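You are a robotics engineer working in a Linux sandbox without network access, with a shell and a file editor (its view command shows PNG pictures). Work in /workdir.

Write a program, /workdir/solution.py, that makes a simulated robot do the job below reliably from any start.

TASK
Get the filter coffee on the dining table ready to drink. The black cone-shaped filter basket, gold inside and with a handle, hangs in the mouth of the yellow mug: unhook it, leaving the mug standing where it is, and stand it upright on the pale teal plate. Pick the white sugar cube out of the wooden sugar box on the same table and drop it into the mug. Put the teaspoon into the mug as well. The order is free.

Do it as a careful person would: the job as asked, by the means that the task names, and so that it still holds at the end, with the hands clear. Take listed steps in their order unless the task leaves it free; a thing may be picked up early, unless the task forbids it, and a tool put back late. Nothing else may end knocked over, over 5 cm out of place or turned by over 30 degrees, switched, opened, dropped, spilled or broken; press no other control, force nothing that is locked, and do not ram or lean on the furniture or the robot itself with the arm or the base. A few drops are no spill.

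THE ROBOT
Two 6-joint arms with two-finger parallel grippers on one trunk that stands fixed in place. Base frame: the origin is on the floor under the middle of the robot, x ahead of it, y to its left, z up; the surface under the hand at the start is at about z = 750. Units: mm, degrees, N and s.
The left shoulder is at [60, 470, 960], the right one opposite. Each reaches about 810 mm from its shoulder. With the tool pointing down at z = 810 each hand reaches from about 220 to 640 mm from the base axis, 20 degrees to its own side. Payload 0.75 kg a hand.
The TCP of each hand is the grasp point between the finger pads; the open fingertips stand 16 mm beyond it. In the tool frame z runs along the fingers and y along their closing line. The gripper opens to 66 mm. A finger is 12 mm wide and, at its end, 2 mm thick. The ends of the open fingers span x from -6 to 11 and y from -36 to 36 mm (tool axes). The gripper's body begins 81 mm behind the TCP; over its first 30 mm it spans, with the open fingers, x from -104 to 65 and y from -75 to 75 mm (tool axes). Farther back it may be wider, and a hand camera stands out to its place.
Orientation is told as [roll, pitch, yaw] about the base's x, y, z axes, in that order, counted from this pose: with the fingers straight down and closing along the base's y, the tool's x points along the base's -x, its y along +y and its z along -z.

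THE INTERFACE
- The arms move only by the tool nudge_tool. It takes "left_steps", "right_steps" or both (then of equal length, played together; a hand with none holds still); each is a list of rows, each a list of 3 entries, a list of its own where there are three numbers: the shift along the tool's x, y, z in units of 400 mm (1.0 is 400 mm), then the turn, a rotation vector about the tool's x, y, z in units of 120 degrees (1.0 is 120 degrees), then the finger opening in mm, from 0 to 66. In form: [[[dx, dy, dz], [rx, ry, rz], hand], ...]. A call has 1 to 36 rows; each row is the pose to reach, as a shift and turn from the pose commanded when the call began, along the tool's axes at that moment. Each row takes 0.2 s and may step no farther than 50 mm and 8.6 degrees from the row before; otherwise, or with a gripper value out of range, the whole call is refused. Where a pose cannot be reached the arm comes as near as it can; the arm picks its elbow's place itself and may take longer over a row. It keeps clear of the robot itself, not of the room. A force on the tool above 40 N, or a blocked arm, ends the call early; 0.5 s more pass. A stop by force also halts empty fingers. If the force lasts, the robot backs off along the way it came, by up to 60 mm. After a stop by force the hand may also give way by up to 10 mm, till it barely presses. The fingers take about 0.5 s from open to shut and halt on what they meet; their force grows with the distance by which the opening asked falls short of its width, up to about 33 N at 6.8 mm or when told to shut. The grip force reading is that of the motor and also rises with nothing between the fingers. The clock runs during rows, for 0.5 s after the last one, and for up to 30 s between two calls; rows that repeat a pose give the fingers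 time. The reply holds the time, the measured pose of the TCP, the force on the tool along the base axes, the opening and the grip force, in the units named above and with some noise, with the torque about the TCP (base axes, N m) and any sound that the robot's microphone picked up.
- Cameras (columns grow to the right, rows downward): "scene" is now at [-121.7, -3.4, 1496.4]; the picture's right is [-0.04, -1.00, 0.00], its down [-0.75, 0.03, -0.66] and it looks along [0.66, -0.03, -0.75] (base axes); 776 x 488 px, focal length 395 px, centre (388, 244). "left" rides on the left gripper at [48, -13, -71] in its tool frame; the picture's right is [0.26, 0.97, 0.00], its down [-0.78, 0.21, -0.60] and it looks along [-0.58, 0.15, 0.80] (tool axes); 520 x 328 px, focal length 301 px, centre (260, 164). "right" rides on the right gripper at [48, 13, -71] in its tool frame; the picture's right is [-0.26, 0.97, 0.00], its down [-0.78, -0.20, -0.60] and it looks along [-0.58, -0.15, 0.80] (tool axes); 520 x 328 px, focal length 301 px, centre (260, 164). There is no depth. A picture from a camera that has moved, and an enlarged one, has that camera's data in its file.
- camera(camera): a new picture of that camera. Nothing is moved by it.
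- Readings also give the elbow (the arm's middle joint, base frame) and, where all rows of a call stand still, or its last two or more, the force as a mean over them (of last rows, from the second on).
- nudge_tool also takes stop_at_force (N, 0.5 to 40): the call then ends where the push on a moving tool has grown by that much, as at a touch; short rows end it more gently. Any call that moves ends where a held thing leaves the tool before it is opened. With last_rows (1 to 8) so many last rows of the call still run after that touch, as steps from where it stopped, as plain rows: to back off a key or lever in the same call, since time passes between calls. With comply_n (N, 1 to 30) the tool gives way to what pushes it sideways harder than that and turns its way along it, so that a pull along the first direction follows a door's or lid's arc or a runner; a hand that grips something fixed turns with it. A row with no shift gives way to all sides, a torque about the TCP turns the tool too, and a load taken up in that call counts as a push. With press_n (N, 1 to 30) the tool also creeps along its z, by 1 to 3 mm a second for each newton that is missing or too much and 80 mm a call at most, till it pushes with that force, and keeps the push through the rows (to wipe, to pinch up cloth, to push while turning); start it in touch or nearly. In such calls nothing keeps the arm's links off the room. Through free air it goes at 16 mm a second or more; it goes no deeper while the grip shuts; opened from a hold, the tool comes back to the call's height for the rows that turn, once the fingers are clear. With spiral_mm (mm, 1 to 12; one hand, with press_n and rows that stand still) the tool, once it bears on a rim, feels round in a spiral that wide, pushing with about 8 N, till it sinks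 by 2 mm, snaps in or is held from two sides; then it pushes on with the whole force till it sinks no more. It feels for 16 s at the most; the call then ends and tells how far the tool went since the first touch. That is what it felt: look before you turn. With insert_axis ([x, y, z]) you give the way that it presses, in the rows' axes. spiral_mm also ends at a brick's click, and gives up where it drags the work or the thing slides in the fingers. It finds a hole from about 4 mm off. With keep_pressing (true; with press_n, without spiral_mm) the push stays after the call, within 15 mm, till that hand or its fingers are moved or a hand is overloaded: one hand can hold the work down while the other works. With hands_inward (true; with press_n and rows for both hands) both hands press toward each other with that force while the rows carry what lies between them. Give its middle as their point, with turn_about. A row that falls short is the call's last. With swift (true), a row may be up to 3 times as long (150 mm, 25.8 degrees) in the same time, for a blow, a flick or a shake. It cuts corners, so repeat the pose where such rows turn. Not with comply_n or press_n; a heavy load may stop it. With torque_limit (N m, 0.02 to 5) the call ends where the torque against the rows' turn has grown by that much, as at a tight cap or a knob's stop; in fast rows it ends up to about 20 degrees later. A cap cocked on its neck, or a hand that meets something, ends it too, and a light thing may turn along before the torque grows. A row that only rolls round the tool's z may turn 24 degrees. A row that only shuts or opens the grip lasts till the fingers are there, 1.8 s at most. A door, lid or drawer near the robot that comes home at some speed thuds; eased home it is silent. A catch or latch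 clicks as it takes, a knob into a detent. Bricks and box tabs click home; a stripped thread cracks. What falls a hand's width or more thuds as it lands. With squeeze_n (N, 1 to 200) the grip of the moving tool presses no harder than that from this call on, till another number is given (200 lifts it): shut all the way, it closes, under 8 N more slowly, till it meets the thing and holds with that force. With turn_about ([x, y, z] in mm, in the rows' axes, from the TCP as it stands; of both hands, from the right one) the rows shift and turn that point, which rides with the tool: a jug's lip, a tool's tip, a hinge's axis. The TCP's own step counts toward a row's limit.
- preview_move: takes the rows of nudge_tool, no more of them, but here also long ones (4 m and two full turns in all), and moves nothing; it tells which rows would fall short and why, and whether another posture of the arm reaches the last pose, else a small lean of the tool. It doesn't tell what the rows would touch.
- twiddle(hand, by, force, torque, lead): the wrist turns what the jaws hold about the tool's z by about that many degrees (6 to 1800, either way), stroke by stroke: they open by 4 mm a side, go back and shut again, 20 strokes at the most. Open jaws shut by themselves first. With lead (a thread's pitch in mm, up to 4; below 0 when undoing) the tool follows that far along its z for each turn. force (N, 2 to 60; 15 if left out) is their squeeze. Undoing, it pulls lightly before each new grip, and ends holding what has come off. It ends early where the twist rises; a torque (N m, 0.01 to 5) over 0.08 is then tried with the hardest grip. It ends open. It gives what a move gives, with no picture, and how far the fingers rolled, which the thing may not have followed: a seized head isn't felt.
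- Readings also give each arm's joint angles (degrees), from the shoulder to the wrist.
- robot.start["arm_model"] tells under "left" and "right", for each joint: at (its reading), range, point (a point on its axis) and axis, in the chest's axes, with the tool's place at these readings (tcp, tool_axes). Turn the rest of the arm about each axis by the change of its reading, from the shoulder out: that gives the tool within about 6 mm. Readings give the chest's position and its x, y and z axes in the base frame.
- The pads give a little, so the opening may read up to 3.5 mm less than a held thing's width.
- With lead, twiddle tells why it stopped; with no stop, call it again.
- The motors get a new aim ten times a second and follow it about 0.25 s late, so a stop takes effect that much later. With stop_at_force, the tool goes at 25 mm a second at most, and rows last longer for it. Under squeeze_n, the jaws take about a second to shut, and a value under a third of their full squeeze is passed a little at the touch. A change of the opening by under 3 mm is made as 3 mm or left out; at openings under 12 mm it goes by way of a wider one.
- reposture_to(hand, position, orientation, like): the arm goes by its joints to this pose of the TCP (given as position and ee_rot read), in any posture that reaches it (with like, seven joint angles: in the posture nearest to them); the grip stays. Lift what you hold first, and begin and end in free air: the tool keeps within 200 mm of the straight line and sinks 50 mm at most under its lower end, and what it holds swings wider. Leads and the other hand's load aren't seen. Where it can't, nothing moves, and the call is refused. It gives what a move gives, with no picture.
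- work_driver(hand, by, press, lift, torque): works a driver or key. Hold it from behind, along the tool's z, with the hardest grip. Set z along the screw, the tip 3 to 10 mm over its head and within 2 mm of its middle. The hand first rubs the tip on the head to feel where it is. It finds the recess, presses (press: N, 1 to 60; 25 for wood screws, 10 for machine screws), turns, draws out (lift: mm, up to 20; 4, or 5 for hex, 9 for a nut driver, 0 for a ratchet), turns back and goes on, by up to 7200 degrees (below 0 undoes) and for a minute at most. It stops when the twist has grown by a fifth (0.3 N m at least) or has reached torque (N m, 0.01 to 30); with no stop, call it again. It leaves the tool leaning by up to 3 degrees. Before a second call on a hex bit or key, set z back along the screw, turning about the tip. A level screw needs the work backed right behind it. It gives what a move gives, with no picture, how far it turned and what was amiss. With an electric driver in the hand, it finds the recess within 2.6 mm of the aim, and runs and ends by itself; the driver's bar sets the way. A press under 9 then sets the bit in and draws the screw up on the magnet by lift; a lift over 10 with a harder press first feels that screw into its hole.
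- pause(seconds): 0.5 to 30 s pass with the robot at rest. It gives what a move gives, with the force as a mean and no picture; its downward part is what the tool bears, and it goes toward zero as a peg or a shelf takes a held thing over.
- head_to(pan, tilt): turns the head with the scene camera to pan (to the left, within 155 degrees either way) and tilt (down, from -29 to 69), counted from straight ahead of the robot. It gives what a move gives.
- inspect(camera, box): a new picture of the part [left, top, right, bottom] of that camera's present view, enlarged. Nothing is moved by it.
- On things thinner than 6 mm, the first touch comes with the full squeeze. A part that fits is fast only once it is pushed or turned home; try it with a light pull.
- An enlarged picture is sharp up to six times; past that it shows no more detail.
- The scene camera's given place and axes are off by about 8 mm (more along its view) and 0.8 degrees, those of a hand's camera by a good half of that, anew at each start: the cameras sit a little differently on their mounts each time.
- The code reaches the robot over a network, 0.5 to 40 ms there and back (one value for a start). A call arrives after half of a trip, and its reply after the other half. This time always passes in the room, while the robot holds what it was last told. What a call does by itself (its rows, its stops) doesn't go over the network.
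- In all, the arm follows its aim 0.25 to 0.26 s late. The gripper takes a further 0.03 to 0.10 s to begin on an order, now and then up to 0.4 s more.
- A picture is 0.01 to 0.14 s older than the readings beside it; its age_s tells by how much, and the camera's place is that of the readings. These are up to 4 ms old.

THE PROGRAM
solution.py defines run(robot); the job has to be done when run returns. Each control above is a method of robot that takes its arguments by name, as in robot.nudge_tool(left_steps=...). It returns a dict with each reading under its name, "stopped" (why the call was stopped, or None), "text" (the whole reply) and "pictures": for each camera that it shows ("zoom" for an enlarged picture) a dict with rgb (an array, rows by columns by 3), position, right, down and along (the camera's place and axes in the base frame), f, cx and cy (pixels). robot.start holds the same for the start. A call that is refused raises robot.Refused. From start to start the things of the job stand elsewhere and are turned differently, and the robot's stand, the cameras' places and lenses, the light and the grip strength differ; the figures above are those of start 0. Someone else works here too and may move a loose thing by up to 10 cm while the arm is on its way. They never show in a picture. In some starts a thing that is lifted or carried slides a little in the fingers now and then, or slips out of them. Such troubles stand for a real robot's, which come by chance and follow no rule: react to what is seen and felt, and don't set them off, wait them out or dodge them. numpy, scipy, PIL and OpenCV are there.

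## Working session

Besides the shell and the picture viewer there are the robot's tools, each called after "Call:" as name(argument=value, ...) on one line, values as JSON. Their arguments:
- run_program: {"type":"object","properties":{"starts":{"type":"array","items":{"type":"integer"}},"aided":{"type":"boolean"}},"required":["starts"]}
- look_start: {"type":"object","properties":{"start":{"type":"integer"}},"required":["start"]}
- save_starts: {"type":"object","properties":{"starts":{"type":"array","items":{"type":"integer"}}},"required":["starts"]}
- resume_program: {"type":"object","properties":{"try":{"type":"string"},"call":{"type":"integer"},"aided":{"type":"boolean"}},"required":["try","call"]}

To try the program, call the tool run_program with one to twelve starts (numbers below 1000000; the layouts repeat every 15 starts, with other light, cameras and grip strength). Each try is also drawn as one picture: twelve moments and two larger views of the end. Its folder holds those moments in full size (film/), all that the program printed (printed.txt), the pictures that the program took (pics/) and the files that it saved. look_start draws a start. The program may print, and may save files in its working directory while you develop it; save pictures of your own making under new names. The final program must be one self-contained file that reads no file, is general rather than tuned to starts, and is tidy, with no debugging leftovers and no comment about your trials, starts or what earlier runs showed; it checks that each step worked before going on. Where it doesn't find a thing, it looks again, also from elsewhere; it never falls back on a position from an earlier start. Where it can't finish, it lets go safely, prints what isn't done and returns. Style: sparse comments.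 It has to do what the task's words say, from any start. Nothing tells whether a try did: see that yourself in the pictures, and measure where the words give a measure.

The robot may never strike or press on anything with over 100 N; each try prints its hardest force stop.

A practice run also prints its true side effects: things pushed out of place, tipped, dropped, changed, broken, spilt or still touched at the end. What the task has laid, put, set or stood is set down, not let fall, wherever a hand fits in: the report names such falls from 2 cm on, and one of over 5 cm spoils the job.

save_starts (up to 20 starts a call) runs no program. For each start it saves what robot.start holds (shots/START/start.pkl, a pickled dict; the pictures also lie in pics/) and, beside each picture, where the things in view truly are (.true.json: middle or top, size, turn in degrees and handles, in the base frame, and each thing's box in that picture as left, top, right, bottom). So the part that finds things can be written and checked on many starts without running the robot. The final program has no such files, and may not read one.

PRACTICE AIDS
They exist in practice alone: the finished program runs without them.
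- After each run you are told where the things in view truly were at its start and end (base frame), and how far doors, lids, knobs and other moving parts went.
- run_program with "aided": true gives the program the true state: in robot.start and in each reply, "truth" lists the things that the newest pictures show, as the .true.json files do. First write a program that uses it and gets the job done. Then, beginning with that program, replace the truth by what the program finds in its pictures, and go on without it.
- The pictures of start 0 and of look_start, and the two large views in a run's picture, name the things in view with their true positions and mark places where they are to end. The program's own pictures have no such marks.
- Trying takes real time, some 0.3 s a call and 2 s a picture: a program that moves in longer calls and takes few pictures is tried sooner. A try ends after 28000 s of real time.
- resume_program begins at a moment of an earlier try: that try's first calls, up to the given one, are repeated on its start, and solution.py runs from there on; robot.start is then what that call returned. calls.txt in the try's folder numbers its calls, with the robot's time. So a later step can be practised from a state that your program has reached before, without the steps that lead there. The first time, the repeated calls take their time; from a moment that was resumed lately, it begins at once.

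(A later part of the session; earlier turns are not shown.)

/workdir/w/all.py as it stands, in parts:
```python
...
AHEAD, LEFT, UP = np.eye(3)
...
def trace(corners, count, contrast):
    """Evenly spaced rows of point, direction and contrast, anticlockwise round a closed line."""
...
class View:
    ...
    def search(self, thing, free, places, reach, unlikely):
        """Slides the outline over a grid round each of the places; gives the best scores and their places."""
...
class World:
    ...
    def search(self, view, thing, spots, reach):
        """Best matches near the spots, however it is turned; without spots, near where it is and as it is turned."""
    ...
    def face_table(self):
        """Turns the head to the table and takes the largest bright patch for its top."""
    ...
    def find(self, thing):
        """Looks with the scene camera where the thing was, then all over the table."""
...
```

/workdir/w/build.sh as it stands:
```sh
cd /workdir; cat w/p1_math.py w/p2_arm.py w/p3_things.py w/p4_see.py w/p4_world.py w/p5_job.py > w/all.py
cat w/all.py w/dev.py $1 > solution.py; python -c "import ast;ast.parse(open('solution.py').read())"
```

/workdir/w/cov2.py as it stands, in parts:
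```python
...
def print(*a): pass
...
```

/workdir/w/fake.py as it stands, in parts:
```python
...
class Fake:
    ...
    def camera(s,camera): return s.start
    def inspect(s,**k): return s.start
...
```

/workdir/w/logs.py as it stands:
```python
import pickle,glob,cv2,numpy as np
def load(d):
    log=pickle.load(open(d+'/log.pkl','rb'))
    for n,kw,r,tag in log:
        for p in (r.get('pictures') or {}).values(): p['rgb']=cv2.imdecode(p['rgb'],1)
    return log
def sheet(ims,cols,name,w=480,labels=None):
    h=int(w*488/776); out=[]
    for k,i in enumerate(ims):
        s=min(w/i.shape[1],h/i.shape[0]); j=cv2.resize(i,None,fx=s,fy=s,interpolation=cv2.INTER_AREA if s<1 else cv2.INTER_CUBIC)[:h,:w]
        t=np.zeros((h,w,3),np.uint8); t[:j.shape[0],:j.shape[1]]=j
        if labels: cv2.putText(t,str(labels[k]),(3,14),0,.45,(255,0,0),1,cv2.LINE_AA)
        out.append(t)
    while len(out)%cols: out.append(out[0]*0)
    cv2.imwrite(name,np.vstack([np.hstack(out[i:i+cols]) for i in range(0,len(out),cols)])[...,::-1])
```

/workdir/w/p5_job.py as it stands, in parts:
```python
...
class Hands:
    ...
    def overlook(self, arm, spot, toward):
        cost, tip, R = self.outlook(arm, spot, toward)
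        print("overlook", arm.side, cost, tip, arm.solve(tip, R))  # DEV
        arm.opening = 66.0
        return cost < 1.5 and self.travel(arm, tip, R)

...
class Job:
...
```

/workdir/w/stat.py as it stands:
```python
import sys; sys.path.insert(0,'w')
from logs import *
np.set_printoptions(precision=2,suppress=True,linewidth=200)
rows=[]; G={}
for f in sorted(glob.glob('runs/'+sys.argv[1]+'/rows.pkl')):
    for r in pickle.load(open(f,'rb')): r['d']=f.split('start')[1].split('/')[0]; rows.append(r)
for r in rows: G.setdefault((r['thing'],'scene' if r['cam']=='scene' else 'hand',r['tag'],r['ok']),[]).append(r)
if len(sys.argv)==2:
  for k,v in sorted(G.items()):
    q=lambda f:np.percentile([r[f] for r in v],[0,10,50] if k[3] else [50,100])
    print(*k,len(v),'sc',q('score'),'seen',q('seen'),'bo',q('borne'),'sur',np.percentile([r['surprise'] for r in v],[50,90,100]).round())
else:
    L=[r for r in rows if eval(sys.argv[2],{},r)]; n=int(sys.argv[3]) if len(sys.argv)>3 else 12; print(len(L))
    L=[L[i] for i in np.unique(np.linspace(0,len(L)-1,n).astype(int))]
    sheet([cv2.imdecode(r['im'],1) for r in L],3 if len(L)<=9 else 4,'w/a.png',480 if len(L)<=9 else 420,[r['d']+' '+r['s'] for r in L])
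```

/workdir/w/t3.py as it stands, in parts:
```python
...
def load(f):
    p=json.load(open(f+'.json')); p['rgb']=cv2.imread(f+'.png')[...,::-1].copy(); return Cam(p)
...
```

View /workdir/runs/031_start52174/film.png

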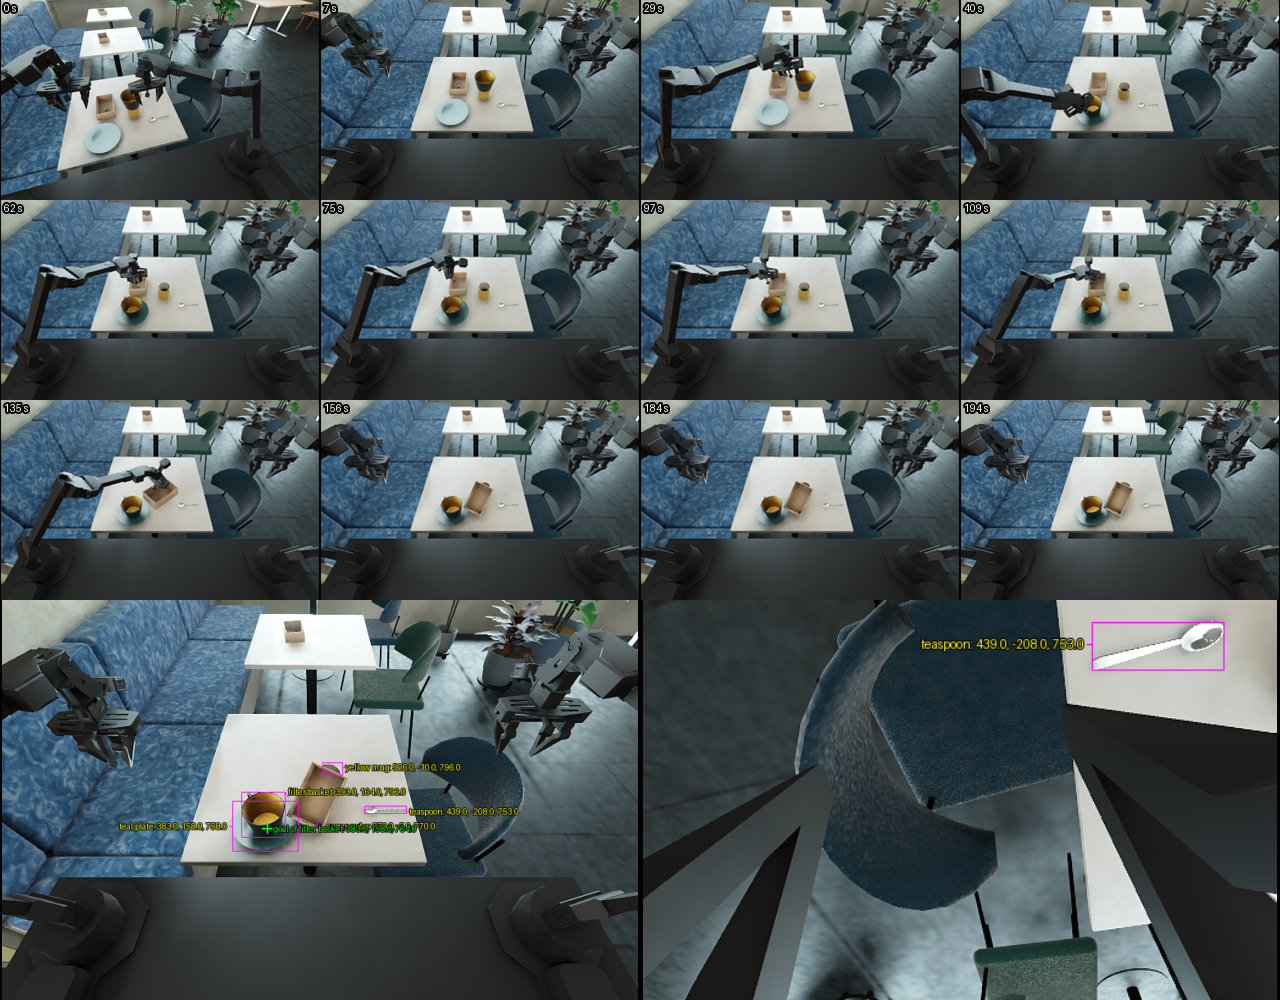

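```bash
cd /workdir; sed -n '/cube plan/,$p' runs/031_start52179/trace.txt | grep -v "inspect\|camera [lr]\|follow travel park\|mug ok\|basket ok\|plate ok" | cut -c1-150 | head -96
```

```text
cube plan left 0.10441405213973613 [274.4  19.6   2.9  34.    0.5   0.    4.9]
cube plan right 135107.1207814375 [133.9   0.8  -1.5  32.2  -1.3   5.    8. ]
  #46 t61.0 l 18 [584.2 189.1 848. ] [2.7, -22.0, -84.7] F [-20.9, 9.1, 0.6] gap 34.0 follow travel close_in
     SEE 47 left cube ok sc 0.60 seen 1.00 bo 0.90 sur 1 [589.9 140.9 756.   -0.   -0.    1.1] [-0.4  0.7 -0.4  2.   1.4  0.1]
  #48 t62.5 l 4 [586.4 158.5 817. ] [3.6, -21.9, -84.8] F [-19.9, 10.4, 3.6] gap 34.0 follow glide steer
     SEE 49 left cube ok sc 0.56 seen 1.00 bo 0.93 sur 1 [589.9 140.3 756.   -0.   -0.    1.3] [-0.4  0.7 -0.7  1.8  1.5  0.3]
  #50 t63.9 l 4 [589.5 145.8 786.2] [3.5, -21.7, -84.3] F [-20.7, 10.5, 4.3] gap 34.0 follow glide steer
     SEE 51 left cube ok sc 0.58 seen 1.00 bo 0.93 sur 0 [589.7 140.3 756.   -0.   -0.    1.5] [-0.3  0.7 -0.6  1.8  1.6  0.3]
  #52 t65.1 l 3 [590.8 139.8 764.1] [3.4, -21.6, -83.9] F [-21.0, 12.1, 4.8] gap 34.0 follow glide steer
  #53 t66.2 l 2 [593.  138.4 764.5] [3.6, -21.6, -84.0] F [-23.8, 13.2, 3.6] gap 15.0 grip take move_cube
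  #54 t68.6 l 9 [586.1 160.1 823.3] [3.3, -21.6, -83.9] F [24.6, -13.2, -5.3] gap 14.8 follow glide shift
  #55 t70.1 l 5 [585.9 160.9 867.4] [3.1, -21.5, -84.0] F [7.3, -4.1, -7.6] gap 14.8 follow glide shift
mug plan left 0.007074184874782954 [512.2 -28.7 845. ] [-45.4  30.5 -48.2 -12.7  36.8  18.1]
  #56 t73.2 l 13 [511.7 -28.  894.5] [-2.2, -36.4, -55.2] F [-9.3, 10.1, 2.6] gap 14.8 follow travel into_mug
  #58 t75.1 l 6 [514.5 -31.7 855.5] [-1.5, -37.3, -55.2] F [3.3, -3.0, 6.6] gap 14.7 follow glide steer
  #59 t76.0 l 2 [510.8 -29.9 847.1] [-2.1, -36.8, -55.0] F [3.7, -3.1, 5.0] gap 14.7 follow glide steer
  #60 t77.1 l 2 [511.  -29.6 846.8] [-2.1, -36.8, -55.0] F [-7.4, 5.5, 3.2] gap 29.7 grip let_go move_cube
  #61 t79.1 l 7 [492.1   2.3 896. ] [-2.0, -36.7, -55.1] F [16.9, -16.9, -3.2] gap 29.7 follow glide shift
     SEE 63 scene cube NO sc 0.09 seen 0.77 bo 0.34 sur 0 [488.8  -4.9 750.   -0.1  -0.  -50.1] [-1.3 -0.6  2.4  0.4 -0.5 -0.3]
     SEE 65 scene spoon NO sc 0.45 seen 1.00 bo 0.54 sur 0 [ 432.6 -176.7  750.     0.     0.    90.5] [-1.3 -0.6  2.4  0.4 -0.5 -0.3]
     SEE 66 scene spoon NO sc 0.31 seen 1.00 bo 0.47 sur 0 [ 460.2 -303.6  750.     0.    -0.  -176.5] [-1.3 -0.6  2.4  0.4 -0.5 -0.3]
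     SEE 67 scene spoon NO sc 0.25 seen 1.00 bo 0.38 sur 0 [289.6 134.8 750.   -0.    0.  115.7] [-1.3 -0.6  2.4  0.4 -0.5 -0.3]
overlook left 0.05458614449390933 [-16.9   2.  946.9] [-107.5   46.8  -53.2   15.4   92.4   81.4]
  #68 t103.2 l 35 [-22.8   0.1 945.4] [-6.6, 17.3, 170.1] F [5.7, 15.8, -1.5] gap 65.7 follow travel overlook
     SEE 70 left spoon NO sc -0.20 seen 0.05 bo 0.00 sur 0 [-107.9  -90.4  750.    -0.    -0.   -26.4] [-0.4  0.7 -0.6  1.8  1.6  0.3]
overlook left 0.053735665865308244 [ 83.3  -1.6 948.4] [-95.3  47.6 -54.3  15.3  92.1  81.4]
  #72 t119.2 l 35 [ 77.6  -3.5 948. ] [-6.3, 17.0, -177.6] F [2.5, 19.1, -1.4] gap 65.7 follow travel overlook
     SEE 74 left spoon NO sc -0.20 seen 0.30 bo 0.02 sur 0 [  6.3 -86.8 750.    0.    0.  -69.1] [-0.4  0.7 -0.6  1.8  1.6  0.3]
overlook left 0.03166749693487658 [ 32.8  86.  949.9] [-103.8   64.1  -80.1   14.7   84.4   74.8]
  #76 t134.9 l 34 [ 25.2  85.4 949. ] [-6.4, 16.9, 178.3] F [2.4, 11.7, 0.0] gap 65.7 follow travel overlook
     SEE 78 left spoon NO sc -0.20 seen 0.13 bo 0.05 sur 0 [-52.    4.9 750.   -0.   -0.  -52.1] [-0.4  0.7 -0.6  1.8  1.6  0.3]
overlook left 0.034127149316580264 [-40.1  72.7 957.1] [-95.2  60.3 -73.  -19.   86.3 -34.6]
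  #80 t147.8 l 21 [-45.5  66.6 960.8] [-9.6, 17.3, -59.2] F [2.8, 15.3, -3.0] gap 65.7 follow travel overlook
     SEE 82 left spoon NO sc -0.20 seen 0.03 bo 0.00 sur 0 [-143.5  -22.7  750.    -0.     0.   -32. ] [-0.4  0.7 -0.6  1.8  1.6  0.3]
overlook left 0.08543103365587322 [-116.1    5.   936.1] [-118.5   40.7  -44.7   15.6   94.5   82.9]
  #84 t160.5 l 36 [-26.2  -3.2 961.2] [-2.8, 15.9, -178.5] F [3.8, 14.1, -1.7] gap 65.7 follow travel overlook
  #84 !! None ["left hand out of reach, approached as far as the arm can: row 33 (row 33: the arm would meet the robot's body; short by 15.0 mm and 3.
overlook right 0.0263380564383892 [-41.4 -72.5 954.7] [ 96.1  62.5 -75.4  17.2  84.9  32. ]
  #87 t173.7 r 21 [-44.4 -77.4 961.1] [9.2, 14.9, 62.6] F [2.4, -13.7, -1.0] gap 65.5 follow travel overlook
     SEE 89 right spoon NO sc -0.20 seen 0.05 bo 0.12 sur 0 [ -60.8 -173.7  750.    -0.     0.   176.6] [ 0.1  0.  -2.5 -3.8  0.1  0.9]
overlook right 0.025002536712203514 [ 33.5 -87.  952.6] [100.7  67.4 -82.8  -9.3  82.9 -82.6]
  #91 t186.6 r 34 [ 28.5 -94.8 953.7] [7.1, 11.1, -174.7] F [3.3, -10.5, -0.5] gap 65.5 follow travel overlook
     SEE 93 right spoon NO sc -0.20 seen 0.06 bo 0.22 sur 0 [ 115.1 -170.1  750.    -0.    -0.   -62.3] [ 0.1  0.  -2.5 -3.8  0.1  0.9]
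overlook right 0.022170218857112907 [306.3 -90.8 943.3] [ 62.3  54.2 -64.8  -9.6  87.1 -85.6]
  #95 t200.9 r 28 [300.3 -94.6 946.4] [6.7, 10.1, 149.2] F [-7.2, -15.5, -1.8] gap 65.5 follow travel overlook
     SEE 97 right spoon NO sc 0.09 seen 0.43 bo 0.45 sur 0 [ 264.7 -203.   750.    -0.    -0.   -91.8] [ 0.1  0.  -2.5 -3.8  0.1  0.9]
overlook left 0.03966797169857926 [306.2  90.1 949.1] [-65.4  52.4 -62.   15.3  89.3  80.1]
  #99 t214.0 l 28 [301.   86.7 941.9] [-7.5, 16.4, -148.0] F [-6.0, 14.4, -1.2] gap 65.7 follow travel overlook
     SEE 101 left spoon NO sc 0.12 seen 0.63 bo 0.44 sur 0 [266.6  23.5 750.    0.    0.  -92. ] [-0.5  1.1 -1.9  1.7  1.6  0.3]
overlook right 0.009957558237896147 [ 335.9 -304.4  941.3] [ 20.3  77.2 -98.1  17.1  77.6  27.7]
  #103 t223.2 r 8 [ 335.3 -301.1  951.9] [11.1, 15.0, -10.6] F [1.2, -1.3, 5.7] gap 65.5 follow travel overlook
     SEE 105 right spoon NO sc 0.20 seen 0.60 bo 0.69 sur 0 [ 427.4 -302.3  750.     0.    -0.     1.8] [ 0.1  0.  -2.5 -3.8  0.1  0.9]
overlook left 0.025486363231131667 [336.  305.3 958.6] [-19.2  77.  -95.5 -18.4  81.5 -30. ]
  #107 t228.1 l 7 [335.9 303.1 958.9] [-10.0, 18.0, 13.4] F [0.9, -0.7, 7.3] gap 65.7 follow travel overlook
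     SEE 109 left spoon NO sc 0.13 seen 0.83 bo 0.55 sur 0 [344.7 392.9 750.   -0.   -0.    8.8] [ 0.7  1.1 -1.7  1.4  1.5  0.3]
overlook right 0.13848983205881643 [ 515.  -115.7  953.7] [ 34.8  44.8 -47.1   7.9  72.8 137.5]
  #111 t235.4 r 20 [ 513.9 -118.6  960.8] [4.2, 16.6, -103.1] F [-16.9, -12.2, -3.3] gap 65.5 follow travel overlook
     SEE 113 right spoon ok sc 0.27 seen 0.60 bo 0.88 sur 0 [ 438.7 -178.2  750.    -0.    -0.    89.6] [-0.   0.1  0.6 -3.7  0.2  0.9]
spoon plan left 546554.5924283441 [62.  0.  0.] [ -59.4    1.3   -0.    -1.4   89.8 -149.7]
spoon plan right 0.03072285860922653 [104. 180.  30.] [ 19.1  45.5 -96.9  52.9  38.   70.2]
  #117 t245.2 r 19 [ 444.7 -245.5  846.3] [0.1, 33.2, -92.7] F [1.9, -0.4, 5.8] gap 30.5 follow travel close_in
     SEE 118 right spoon ok sc 0.26 seen 0.46 bo 1.00 sur 0 [ 440.1 -178.   750.    -0.    -0.    89.6] [-0.4 -0.5  0.  -3.9 -0.   0.9]
  #119 t246.9 r 5 [ 446.9 -239.   798. ] [-1.2, 32.5, -94.6] F [-9.8, -4.4, 5.5] gap 30.5 follow glide steer
     SEE 120 right spoon ok sc 0.08 seen 0.21 bo 0.90 sur 774 [ 479.5 -166.2  750.     0.    -0.    91.9] [-0.5 -0.6  0.9 -3.9 -0.1  0.8]
  #121 t248.7 r 6 [ 445.7 -237.8  845.6] [-1.2, 32.7, -94.4] F [-0.3, -0.2, -8.5] gap 30.5 follow glide shift
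     SEE 123 scene spoon NO sc 0.45 seen 1.00 bo 0.67 sur 0 [ 506.7 -269.7  750.    -0.     0.   268.5] [-1.  -0.7  3.   0.4 -0.4 -0.3]
     SEE 125 scene spoon NO sc 0.48 seen 1.00 bo 0.59 sur 0 [ 506.6 -271.   750.    -0.     0.   268.8] [-1.  -0.7  3.   0.4 -0.4 -0.3]
     SEE 126 scene spoon NO sc 0.32 seen 1.00 bo 0.40 sur 0 [ 676.7 -331.3  750.     0.     0.   164.1] [-1.  -0.7  3.   0.4 -0.4 -0.3]
     SEE 127 scene spoon NO sc 0.26 seen 1.00 bo 0.41 sur 0 [286.4 149.9 750.    0.   -0.  106.3] [-1.  -0.7  3.   0.4 -0.4 -0.3]
overlook right 0.09890402408488784 [ 477.9 -182.7  953.2] [ 29.2  58.2 -69.7  13.   65.7 118. ]
  #128 t271.1 r 18 [ 477.9 -182.9  959.3] [5.2, 17.4, -92.0] F [-15.4, -9.0, -4.5] gap 65.5 follow travel overlook
     SEE 130 right spoon ok sc 0.52 seen 0.97 bo 0.94 sur 0 [ 515.5 -233.1  750.     0.    -0.    91.2] [-0.5 -0.6  0.6 -3.9 -0.1  0.9]
spoon plan left 616927.7606654522 [62.  0.  0.] [ -56.8    1.2   -0.    -1.4   89.6 -148.6]
spoon plan right 0.024793691960343686 [104. 180.  30.] [  9.3  37.1 -79.1  43.8  50.3  71.7]
  #134 t280.3 r 18 [ 521.8 -297.2  846. ] [-0.1, 33.9, -91.0] F [-14.0, -1.9, 3.4] gap 30.5 follow travel close_in
     SEE 135 right spoon ok sc 0.26 seen 0.49 bo 0.99 sur 0 [ 514.7 -234.   750.     0.    -0.    91. ] [-0.5 -0.3  0.7 -4.   0.1  1.1]
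  #136 t282.0 r 5 [ 525.1 -297.   798.8] [0.5, 33.2, -91.5] F [-1.4, -1.8, 5.1] gap 30.5 follow glide steer
     SEE 137 right spoon ok sc 0.20 seen 0.38 bo 1.00 sur 0 [ 514.9 -233.9  750.     0.    -0.    91.1] [-0.5 -0.2  0.7 -4.   0.1  1. ]
  #138 t283.4 r 4 [ 522.5 -281.9  773. ] [-0.2, 32.8, -92.4] F [-13.2, -3.1, 5.0] gap 30.5 follow glide steer
     SEE 139 right spoon ok sc 0.20 seen 0.40 bo 1.02 sur 0 [ 514.9 -233.7  750.     0.    -0.    91.1] [-0.6 -0.2  0.9 -4.   0.1  1. ]
  #140 t284.5 r 2 [ 524.5 -275.7  763.6] [0.2, 33.0, -91.7] F [-13.0, -3.3, 5.8] gap 30.5 follow glide steer
  #141 t285.4 r 2 [ 524.6 -275.2  761.9] [0.4, 33.1, -91.6] F [-10.9, -2.6, 5.1] gap 30.5 follow glide shift
  #142 t286.4 r 2 [ 524.5 -275.   760. ] [0.3, 33.1, -91.5] F [-10.7, -2.7, 5.3] gap 30.5 follow glide shift
  #143 t287.3 r 2 [ 525.  -275.   759.1] [0.5, 33.1, -91.3] F [-11.7, -3.9, 9.4] gap 30.8 follow glide shift
  #144 t288.2 r 2 [ 525.3 -275.   759. ] [0.6, 33.1, -91.3] F [-16.2, -4.9, 11.4] gap 31.2 follow glide shift
  #145 t289.1 r 2 [ 525.5 -274.9  758.8] [0.7, 33.2, -91.2] F [-20.3, -6.5, 16.2] gap 31.8 follow glide shift
touch move_spoon 13.9 [1.7 1.9 0.9 0.1 0.2]
  #146 t289.9 r 1 [ 525.4 -274.9  758.8] [0.6, 33.3, -91.2] F [-11.9, -4.7, 11.2] gap 31.7 touch_down move_spoon place_spoon
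  #147 t291.0 r 2 [ 526.9 -274.4  759.1] [0.9, 33.4, -91.6] F [-2.7, -1.1, 9.5] gap 10.4 grip take move_spoon
  #148 t293.3 r 9 [ 525.  -275.5  822.4] [0.0, 32.9, -91.8] F [-0.2, -0.3, -9.3] gap 10.6 follow glide shift
  #149 t294.9 r 5 [ 524.  -274.4  869.1] [0.1, 33.3, -91.4] F [-0.4, -0.9, -9.6] gap 10.6 follow glide shift
mug plan right 0.03125735263507771 [496.  -24.9 879.5] [ 63.1  23.  -48.9 -73.7  73.4 111.6]
  #150 t300.1 r 23 [481.1 -34.4 957.5] [-0.3, -67.9, -17.4] F [-8.3, -21.4, 1.3] gap 10.2 follow travel into_mug
     SEE 151 scene mug NO sc -0.01 seen 1.00 bo 0.21 sur 0 [513.5 -50.1 750.   -0.    0.    0.6] [-0.7 -0.8  3.4  0.4 -0.4 -0.3]
  #152 t301.7 r 5 [ 480.   -33.5 1000.7] [-1.7, -68.3, -15.6] F [1.1, 0.4, -8.3] gap 10.2 follow glide shift
  #155 t312.1 r 23 [480.1 -35.  957.1] [-0.8, -67.9, -16.9] F [-5.0, -12.0, 2.6] gap 9.7 follow travel into_mug
```

View /workdir/runs/031_start52179/film.png

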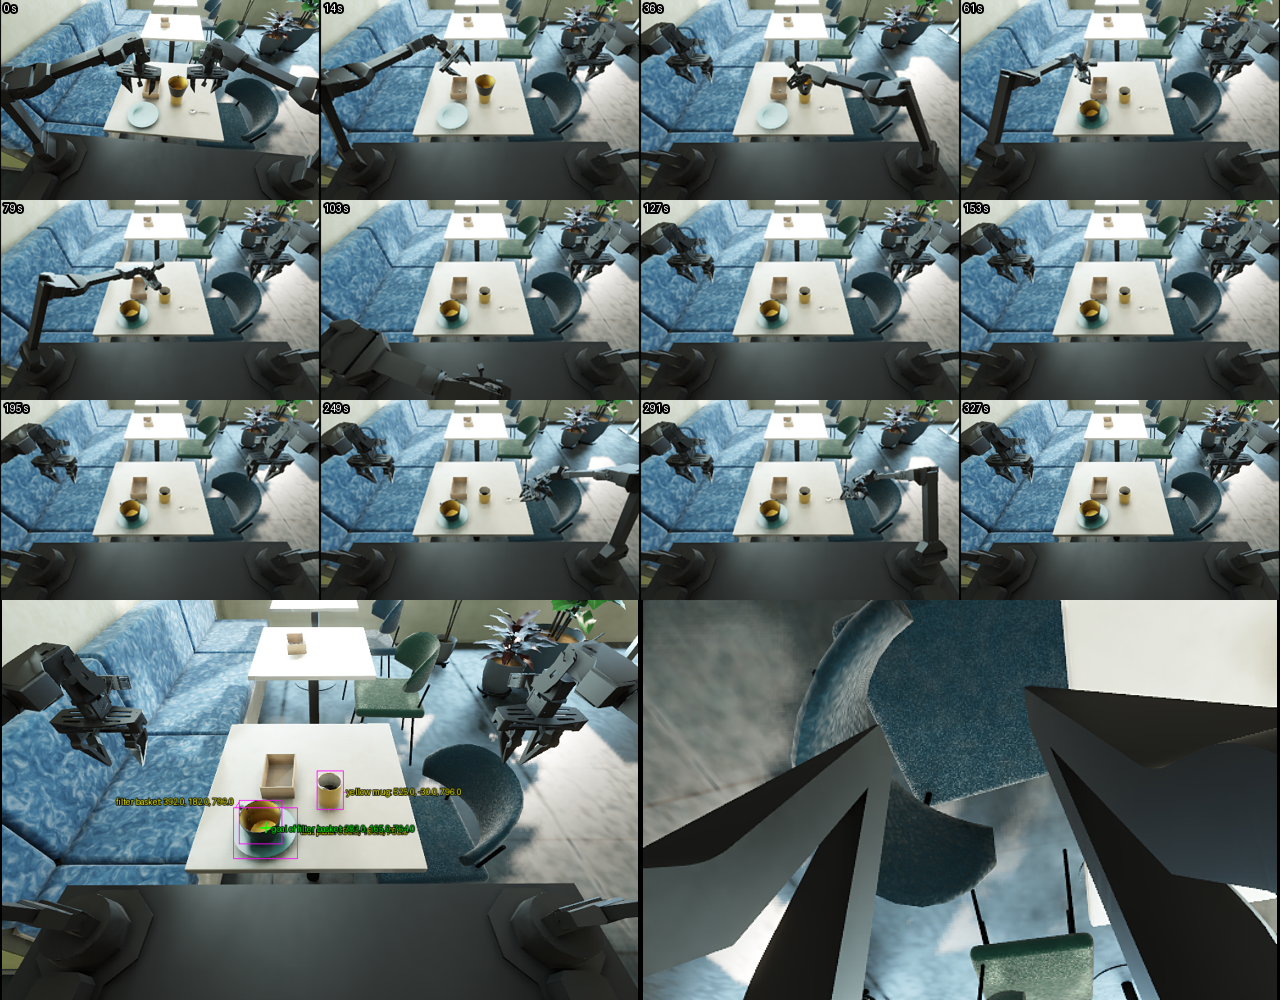

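```bash
cd /workdir; tail -22 runs/031_start52179/trace.txt | cut -c1-150; tail -2 runs/031_start52179/calls.txt | cut -c1-150; cat > w/hack_watch.py <<'E'

def do(self):
    w,h=self.world,self.hands
    w.face_table(); w.find(w.mug); arm=self.arms[1]
    h.overlook(arm,w.mug.origin+UP*15,UP)
    for k in range(10):
        r=w.robot.camera(camera='right')
        print('!',r.get('time'),[(t['name'][:5],t['centre'],t['yaw'],t['tilt'],t['foot_top_z']) for t in r['truth'] if 'cube' in t['name'] or 'spoon' in t['name']])
        w.robot.pause(seconds=1.5)
Job.do=do
E
sh w/build.sh w/hack_watch.py
```

```text
     SEE 151 scene mug NO sc -0.01 seen 1.00 bo 0.21 sur 0 [513.5 -50.1 750.   -0.    0.    0.6] [-0.7 -0.8  3.4  0.4 -0.4 -0.3]
  #152 t301.7 r 5 [ 480.   -33.5 1000.7] [-1.7, -68.3, -15.6] F [1.1, 0.4, -8.3] gap 10.2 follow glide shift
  #153 t306.8 r 23 [ 329.5 -396.7 1079.1] [4.5, 0.8, 0.1] F [12.6, 3.9, 4.7] gap 10.1 follow travel park
  #154 inspect scene None
     SEE 154 scene mug ok sc 0.49 seen 1.00 bo 0.83 sur 1 [512.  -28.7 750.   -0.   -0.4  -1.3] [-0.4 -0.9  3.5  0.4 -0.4 -0.3]
  #155 t312.1 r 23 [480.1 -35.  957.1] [-0.8, -67.9, -16.9] F [-5.0, -12.0, 2.6] gap 9.7 follow travel into_mug
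  #156 t314.8 r 11 [499.5 -41.7 866.7] [-1.4, -68.5, -16.7] F [-10.0, -18.1, 5.8] gap 9.7 follow glide steer
  #157 t315.7 r 2 [499.5 -41.8 863.3] [-1.4, -68.5, -16.8] F [-9.9, -17.2, 6.3] gap 9.7 follow glide shift
  #158 t316.7 r 2 [499.7 -41.6 859.1] [-1.2, -68.5, -17.1] F [-10.4, -18.6, 4.5] gap 9.7 follow glide shift
  #159 t317.6 r 2 [499.6 -41.6 857.7] [-0.5, -68.6, -17.8] F [-7.2, -9.4, 4.9] gap 9.7 follow glide shift
  #160 t318.5 r 2 [499.6 -41.9 853. ] [-1.2, -68.5, -17.2] F [-9.3, -18.6, 5.2] gap 9.7 follow glide shift
  #161 t319.5 r 2 [499.7 -41.9 849.8] [-0.8, -68.6, -17.6] F [-7.8, -14.0, 4.9] gap 9.7 follow glide shift
touch none move_spoon [3.4 4.2 1.4 4.8 3.2]
  #162 t320.6 r 2 [499.9 -41.5 849.5] [-0.4, -68.6, -18.0] F [-9.6, -17.2, 3.8] gap 35.8 grip let_go move_spoon
  #163 t322.3 r 6 [500.7 -40.3 897.3] [-0.6, -68.6, -17.4] F [2.4, 1.9, -8.3] gap 35.8 follow glide shift
  #164 t326.6 r 19 [ 329.4 -395.7 1080.5] [4.5, 0.7, 0.0] F [11.6, 3.8, 4.9] gap 35.8 follow travel park
  #165 inspect scene None
     SEE 165 scene mug ok sc 0.51 seen 1.00 bo 0.81 sur 0 [512.  -28.8 750.   -0.   -0.4  -1. ] [-0.2 -0.9  3.8  0.4 -0.4 -0.3]
  #166 inspect scene None
mouth [np.int64(1845), np.int64(902), np.int64(553)]
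Done.
cpu 49
165 326.7 s inspect
166 326.8 s inspect
```

Call:
resume_program(try="031_start52179", call=166, aided=true)

```text
start 52179: the program crashed; ended at 327 s after 0 calls; force stops 0; side effects: sugar cube does not stay where it was left; picture: runs/032_start52179/film.png
truly, at the start (base frame, mm): filter basket middle [524.0, -30.0, 882.0], turned 0.0 degrees; teal plate middle [383.0, 165.0, 758.0], turned -77.0 degrees; sugar cube middle [590.0, 140.0, 762.0], turned 0.0 degrees; yellow mug middle [525.0, -30.0, 796.0], turned 0.0 degrees; teaspoon middle [440.0, -180.0, 753.0], turned 90.0 degrees
truly, at the end (base frame, mm): filter basket middle [392.0, 182.0, 796.0], turned 54.0 degrees; teal plate middle [383.0, 165.0, 758.0], turned -77.0 degrees; sugar cube middle [516.0, -18.0, 762.0], turned -36.0 degrees; yellow mug middle [525.0, -30.0, 796.0], turned 0.0 degrees; teaspoon middle [501.0, -30.0, 808.0], turned -35.0 degrees
!Traceback (most recent call last):
  File "solution.py", line 1330, in run
    try: _run(robot)
         ~~~~^^^^^^^
  File "solution.py", line 1267, in run
    job = Job(robot)
  File "solution.py", line 998, in __init__
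    sel
cpu 1
Traceback (most recent call last):
  File "solution.py", line 1330, in run
    try: _run(robot)
         ~~~~^^^^^^^
  File "solution.py", line 1267, in run
    job = Job(robot)
  File "solution.py", line 998, in __init__
    self.world = World(robot)
                 ~~~~~^^^^^^^
  File "solution.py", line 658, in __init__
    self.robot, self.belief, self.scene = robot, Belief(), robot.start["pictures"]["scene"]
                                                           ~~~~~~~~~~~~~~~~~~~~~~~^^^^^^^^^
KeyError: 'scene'
```

```bash
cd /workdir; cat >> w/hack_watch.py <<'E'
_run0=_run
def _run(robot):
    pics={}
    for c in ('scene','left','right'):
        r=robot.camera(camera=c); pics[c]=r['pictures'][c]
    r=dict(robot.pause(seconds=0.5)); r['pictures']=pics; robot.start=r
    _run0(robot)
E
sh w/build.sh w/hack_watch.py
```

```text
(no output)
```

Call:
resume_program(try="031_start52179", call=166, aided=true)

```text
start 52179: the program ran to its end; ended at 354 s after 29 calls; force stops 0; side effects: none; picture: runs/033_start52179/film.png
truly, at the start (base frame, mm): filter basket middle [524.0, -30.0, 882.0], turned 0.0 degrees; teal plate middle [383.0, 165.0, 758.0], turned -77.0 degrees; sugar cube middle [590.0, 140.0, 762.0], turned 0.0 degrees; yellow mug middle [525.0, -30.0, 796.0], turned 0.0 degrees; teaspoon middle [440.0, -180.0, 753.0], turned 90.0 degrees
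truly, at the end (base frame, mm): filter basket middle [392.0, 182.0, 796.0], turned 54.0 degrees; teal plate middle [383.0, 165.0, 758.0], turned -77.0 degrees; yellow mug middle [525.0, -30.0, 796.0], turned 0.0 degrees; teaspoon middle [501.0, -30.0, 808.0], turned -35.0 degrees; wooden sugar box middle [605.0, 140.0, 777.0], turned 0.0 degrees
! None [('teasp', [501.0, -30.0, 808.0], -35.0, 128, [754.0, 863.0])]
! None [('teasp', [501.0, -30.0, 808.0], -35.0, 128, [754.0, 863.0])]
! None [('teasp', [501.0, -30.0, 808.0], -35.0, 128, [754.0, 863.0])]
! None [('teasp', [501.0, -30.0, 808.0], -35.0, 128, [754.0, 863.0])]
! None [('teasp', [501.0, -30.0, 808.0], -35.0, 128, [754.0, 863.0])]
! None [('teasp', [501.0, -30.0, 808.0], -35.0, 128, [754.0, 863.0])]
! None [('teasp', [501.0, -30.0, 808.0], -35.0, 128, [754.0, 863.0])]
! None [('teasp', [501.0, -30.0, 808.0], -35.0, 128, [754.0, 863.0])]
! None [('teasp', [501.0, -30.0, 808.0], -35.0, 128, [754.0, 863.0])]
! None [('teasp', [501.0, -30.0, 808.0], -35.0, 128, [754.0, 863.0])]
Not done: basket onto the plate, sugar cube into the mug, teaspoon into the mug
cpu 1
```

```bash
cd /workdir; python - <<'E'
import pickle
L=pickle.load(open('runs/031_start52179/log.pkl','rb')); print(L[166][1],L[165][1])
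open('solution.py','w').write('''
def run(robot):
    for k in range(16):
        r=robot.inspect(camera='scene',box=%r)
        print(k,[(t['name'][:5],t['centre'],t['yaw'],t['tilt'],t['foot_top_z']) for t in r['truth'] if 'cube' in t['name'] or 'spoon' in t['name']])
        robot.pause(seconds=0.5)
'''%L[166][1]['box'])
E
```

```text
{'camera': 'scene', 'box': [367, 188, 430, 251]} {'camera': 'scene', 'box': [347, 181, 450, 283]}
```

Call:
resume_program(try="031_start52179", call=166, aided=true)

```text
start 52179: the program ran to its end; ended at 344 s after 32 calls; force stops 0; side effects: none; picture: runs/034_start52179/film.png
truly, at the start (base frame, mm): filter basket middle [524.0, -30.0, 882.0], turned 0.0 degrees; teal plate middle [383.0, 165.0, 758.0], turned -77.0 degrees; sugar cube middle [590.0, 140.0, 762.0], turned 0.0 degrees; yellow mug middle [525.0, -30.0, 796.0], turned 0.0 degrees; teaspoon middle [440.0, -180.0, 753.0], turned 90.0 degrees
truly, at the end (base frame, mm): filter basket middle [392.0, 182.0, 796.0], turned 54.0 degrees; teal plate middle [383.0, 165.0, 758.0], turned -77.0 degrees; yellow mug middle [525.0, -30.0, 796.0], turned 0.0 degrees; teaspoon middle [501.0, -30.0, 808.0], turned -35.0 degrees
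0 [('teasp', [501.0, -30.0, 808.0], -35.0, 128, [754.0, 863.0])]
1 [('teasp', [501.0, -30.0, 808.0], -35.0, 128, [754.0, 863.0])]
2 [('teasp', [501.0, -30.0, 808.0], -35.0, 128, [754.0, 863.0])]
3 [('teasp', [501.0, -30.0, 808.0], -35.0, 128, [754.0, 863.0])]
4 [('teasp', [501.0, -30.0, 808.0], -35.0, 128, [754.0, 863.0])]
5 [('teasp', [501.0, -30.0, 808.0], -35.0, 128, [754.0, 863.0])]
6 [('teasp', [501.0, -30.0, 808.0], -35.0, 128, [754.0, 863.0])]
7 [('teasp', [501.0, -30.0, 808.0], -35.0, 128, [754.0, 863.0])]
8 [('teasp', [501.0, -30.0, 808.0], -35.0, 128, [754.0, 863.0])]
9 [('teasp', [501.0, -30.0, 808.0], -35.0, 128, [754.0, 863.0])]
10 [('teasp', [501.0, -30.0, 808.0], -35.0, 128, [754.0, 863.0])]
11 [('teasp', [501.0, -30.0, 808.0], -35.0, 128, [754.0, 863.0])]
12 [('teasp', [501.0, -30.0, 808.0], -35.0, 128, [754.0, 863.0])]
13 [('teasp', [501.0, -30.0, 808.0], -35.0, 128, [754.0, 863.0])]
14 [('teasp', [501.0, -30.0, 808.0], -35.0, 128, [754.0, 863.0])]
15 [('teasp', [501.0, -30.0, 808.0], -35.0, 128, [754.0, 863.0])]
```

```bash
cd /workdir; printf 'def run(robot):\n    robot.pause(seconds=0.5)\n' > solution.py
```

```text
(no output)
```

Call:
resume_program(try="031_start52179", call=166)

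```text
start 52179: the program ran to its end; ended at 328 s after 1 calls; force stops 0; side effects: none; picture: runs/035_start52179/film.png
truly, at the start (base frame, mm): filter basket middle [524.0, -30.0, 882.0], turned 0.0 degrees; teal plate middle [383.0, 165.0, 758.0], turned -77.0 degrees; sugar cube middle [590.0, 140.0, 762.0], turned 0.0 degrees; yellow mug middle [525.0, -30.0, 796.0], turned 0.0 degrees; teaspoon middle [440.0, -180.0, 753.0], turned 90.0 degrees
truly, at the end (base frame, mm): filter basket middle [392.0, 182.0, 796.0], turned 54.0 degrees; teal plate middle [383.0, 165.0, 758.0], turned -77.0 degrees; yellow mug middle [525.0, -30.0, 796.0], turned 0.0 degrees; teaspoon middle [501.0, -30.0, 808.0], turned -35.0 degrees
```

Call:
resume_program(try="031_start52179", call=163)

```text
start 52179: the program ran to its end; ended at 323 s after 1 calls; force stops 0; side effects: sugar cube does not stay where it was left; picture: runs/036_start52179/film.png
truly, at the start (base frame, mm): filter basket middle [524.0, -30.0, 882.0], turned 0.0 degrees; teal plate middle [383.0, 165.0, 758.0], turned -77.0 degrees; sugar cube middle [590.0, 140.0, 762.0], turned 0.0 degrees; yellow mug middle [525.0, -30.0, 796.0], turned 0.0 degrees; teaspoon middle [440.0, -180.0, 753.0], turned 90.0 degrees
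truly, at the end (base frame, mm): filter basket middle [392.0, 182.0, 796.0], turned 54.0 degrees; teal plate middle [383.0, 165.0, 758.0], turned -77.0 degrees; sugar cube middle [516.0, -18.0, 762.0], turned -36.0 degrees; yellow mug middle [525.0, -30.0, 796.0], turned 0.0 degrees; teaspoon middle [501.0, -30.0, 808.0], turned -35.0 degrees; wooden sugar box middle [605.0, 140.0, 777.0], turned 0.0 degrees
```

Call:
resume_program(try="031_start52179", call=150)

```text
start 52179: the program ran to its end; ended at 301 s after 1 calls; force stops 0; side effects: bench spoon is still touched; picture: runs/037_start52179/film.png
truly, at the start (base frame, mm): filter basket middle [524.0, -30.0, 882.0], turned 0.0 degrees; teal plate middle [383.0, 165.0, 758.0], turned -77.0 degrees; sugar cube middle [590.0, 140.0, 762.0], turned 0.0 degrees; yellow mug middle [525.0, -30.0, 796.0], turned 0.0 degrees; teaspoon middle [440.0, -180.0, 753.0], turned 90.0 degrees
truly, at the end (base frame, mm): filter basket middle [392.0, 182.0, 796.0], turned 54.0 degrees; teal plate middle [383.0, 165.0, 758.0], turned -77.0 degrees; sugar cube middle [516.0, -19.0, 762.0], turned -36.0 degrees; yellow mug middle [525.0, -30.0, 796.0], turned 0.0 degrees; teaspoon middle [485.0, -23.0, 935.0], turned -16.0 degrees; wooden sugar box middle [605.0, 140.0, 777.0], turned 0.0 degrees
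```

```bash
cd /workdir; cp w/clean_v7.py w/last_good.py; printf 'def run(robot):\n    robot.pause(seconds=2)\n' > solution.py
```

```text
(no output)
```

Call:
resume_program(try="031_start52179", call=166)

```text
start 52179: the program ran to its end; ended at 329 s after 1 calls; force stops 0; side effects: none; picture: runs/038_start52179/film.png
truly, at the start (base frame, mm): filter basket middle [524.0, -30.0, 882.0], turned 0.0 degrees; teal plate middle [383.0, 165.0, 758.0], turned -77.0 degrees; sugar cube middle [590.0, 140.0, 762.0], turned 0.0 degrees; yellow mug middle [525.0, -30.0, 796.0], turned 0.0 degrees; teaspoon middle [440.0, -180.0, 753.0], turned 90.0 degrees
truly, at the end (base frame, mm): filter basket middle [392.0, 182.0, 796.0], turned 54.0 degrees; teal plate middle [383.0, 165.0, 758.0], turned -77.0 degrees; yellow mug middle [525.0, -30.0, 796.0], turned 0.0 degrees; teaspoon middle [501.0, -30.0, 808.0], turned -35.0 degrees
```

Call:
resume_program(try="031_start52179", call=163)

```text
start 52179: the program ran to its end; ended at 325 s after 1 calls; force stops 0; side effects: sugar cube does not stay where it was left; picture: runs/039_start52179/film.png
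truly, at the start (base frame, mm): filter basket middle [524.0, -30.0, 882.0], turned 0.0 degrees; teal plate middle [383.0, 165.0, 758.0], turned -77.0 degrees; sugar cube middle [590.0, 140.0, 762.0], turned 0.0 degrees; yellow mug middle [525.0, -30.0, 796.0], turned 0.0 degrees; teaspoon middle [440.0, -180.0, 753.0], turned 90.0 degrees
truly, at the end (base frame, mm): filter basket middle [392.0, 182.0, 796.0], turned 54.0 degrees; teal plate middle [383.0, 165.0, 758.0], turned -77.0 degrees; yellow mug middle [525.0, -30.0, 796.0], turned 0.0 degrees; wooden sugar box middle [605.0, 140.0, 777.0], turned 0.0 degrees
```

```bash
cd /workdir; printf 'def run(robot):\n    robot.pause(seconds=6)\n' > solution.py
```

```text
(no output)
```

Call:
resume_program(try="031_start52179", call=166)

```text
start 52179: the program ran to its end; ended at 333 s after 1 calls; force stops 0; side effects: none; picture: runs/040_start52179/film.png
truly, at the start (base frame, mm): filter basket middle [524.0, -30.0, 882.0], turned 0.0 degrees; teal plate middle [383.0, 165.0, 758.0], turned -77.0 degrees; sugar cube middle [590.0, 140.0, 762.0], turned 0.0 degrees; yellow mug middle [525.0, -30.0, 796.0], turned 0.0 degrees; teaspoon middle [440.0, -180.0, 753.0], turned 90.0 degrees
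truly, at the end (base frame, mm): filter basket middle [392.0, 182.0, 796.0], turned 54.0 degrees; teal plate middle [383.0, 165.0, 758.0], turned -77.0 degrees; yellow mug middle [525.0, -30.0, 796.0], turned 0.0 degrees; teaspoon middle [501.0, -30.0, 808.0], turned -35.0 degrees
```

```bash
cd /workdir; cp w/last_good.py solution.py; python w/stat.py '031_start52179' "thing=='spoon' and cam=='scene' and i in (65,123,125)" 3
```

```text
3
```

View /workdir/w/a.png

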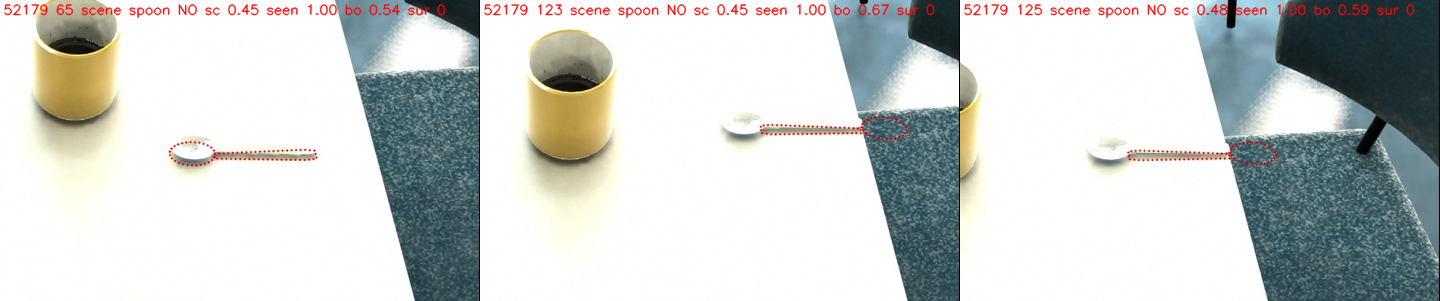

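```bash
cd /workdir; cat > w/moved.py <<'E'
import re,glob,sys,numpy as np
for f in sorted(glob.glob('runs/'+sys.argv[1]+'/trace.txt')):
    L=open(f).read().split('\n'); box=None; out=[]
    for l in L:
        m=re.search(r'SEE \d+ \w+ (box|cube) ok .*?\[(.*?)\]',l)
        if m:
            v=np.array(m[2].split(),float)
            if m[1]=='box': box=v
            else: cube=v
        m=re.search(r'cube plan left (\S+) \[(.*)\]',l)
        if m: out.append('%s c%.2f'%((cube-box)[:2].round().astype(int),float(m[1])))
    if len(out)>1: print(f[5:-10],box[:2].round(),' '.join(out[1:]))
E
python w/moved.py '0[123][0-15-9]_start*' | grep -v "^01[0-8]"; cat w/cov4.py; cat w/hack_cube.py
```

```text
019_start101 [682. 215.] [45  7] c0.25 [45  8] c0.26 [45  8] c0.26 [44  8] c0.28 [44  8] c0.28 [42  9] c0.29 [41 10] c0.29
019_start106 [605. 140.] [44  6] c0.22
019_start111 [556.  91.] [42 -4] c0.19
026_start0 [554. 138.] [ 34 -17] c0.09
026_start11 [653. 188.] [ 61 -18] c0.60
026_start5 [608. 140.] [66 19] c0.54
028_start139 [606. 139.] [62 13] c0.35
028_start141 [556.  91.] [ 52 -12] c0.21
028_start144 [606. 140.] [40 -3] c0.22
028_start147 [605. 140.] [ 54 -22] c0.54
029_start149 [604. 188.] [48 -7] c0.18
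029_start150 [552. 138.] [42 -6] c0.11
029_start153 [604. 191.] [-62 -27] c0.61
029_start155 [606. 140.] [ 62 -14] c0.31
031_start52174 [598. 145.] [45 37] c1.80 [71 42] c1.56
031_start52177 [556. 139.] [43  0] c0.12
031_start52181 [654. 187.] [50  1] c0.32
import sys
exec(open('w/cov2.py').read().split("if __name__")[0])
rng=np.random.default_rng(1); t0=time.time()
for mx,my in eval(sys.argv[1]):
    j,w,m=world(rng); m=np.array([mx,my,750.]); pl=m+[-150,240,0]
    for t,p in((w.mug,m),(w.box,m+[92,170,0]),(w.plate,pl),(w.basket,pl+UP*6)): w.belief[t.name]=[*p,0,0,0]
    builtins.print('mug',mx,my)
    for dx in(-66,-50,-15,25,45,60,68):
        row=''
        for dy in(-36,-20,7,25,36):
            c=w.box.origin+[dx,dy,6]; w.belief['cube']=[*c,0,0,3]; w.cube.known=True
            cost,tip,R,gap=min((j.cube_pinch(a) for a in j.arms[:1]),key=lambda p:p[0]); P=tip+hand_shape(j.arms[0],gap)@R.T
            row+=' | %.2f t%2.0f y%4.0f r%4.1f'%(cost,acos(-R[2,2]),bearing(R[:,1])-90,w.clearance(P).min())
        builtins.print('%4d'%dx,row)
builtins.print(time.time()-t0)

# practice only: the first cube grasp ends with the cube left somewhere else, to try the recovery
_into=Job.into_mug; _done=[]
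def into_mug(self,arm,plan):
    if _done or abs(arm.gap-14.8)>2: return _into(self,arm,plan)
    _done.append(1); w=self.world; rng=np.random.default_rng(int(abs(w.robot.start['left_position'][0])*10)); k=MODE(rng)
    o,A=w.box.frame(); self.hands.withdraw(arm); R=arm.pose()[1]
    if k=='box': spot=o+A@([rng.uniform(0,62),rng.uniform(-30,30),0] if abs(w.mug.origin[1]-20)<9 and w.mug.origin[0]>540 else [rng.uniform(-75,-20),rng.uniform(-25,35),0])
    else: spot=(w.mug.origin+o)/2+[rng.uniform(-110,-60),rng.uniform(-60,-20),0]
    R=leaning(bearing(spot-arm.shoulder),45)@turn(UP,rng.uniform(-20,20))
    self.hands.travel(arm,spot+UP*((75 if spot[0]>o[0] else 105) if k=='box' else 130),R)
    if k!='box': arm.shift(-UP*60)
    print('! hack',k,spot); arm.grip(30); arm.opening=0.; arm.grip(0); return False
Job.into_mug=into_mug
MODE=lambda rng:'box'
Job.place_spoon=lambda self:True
```

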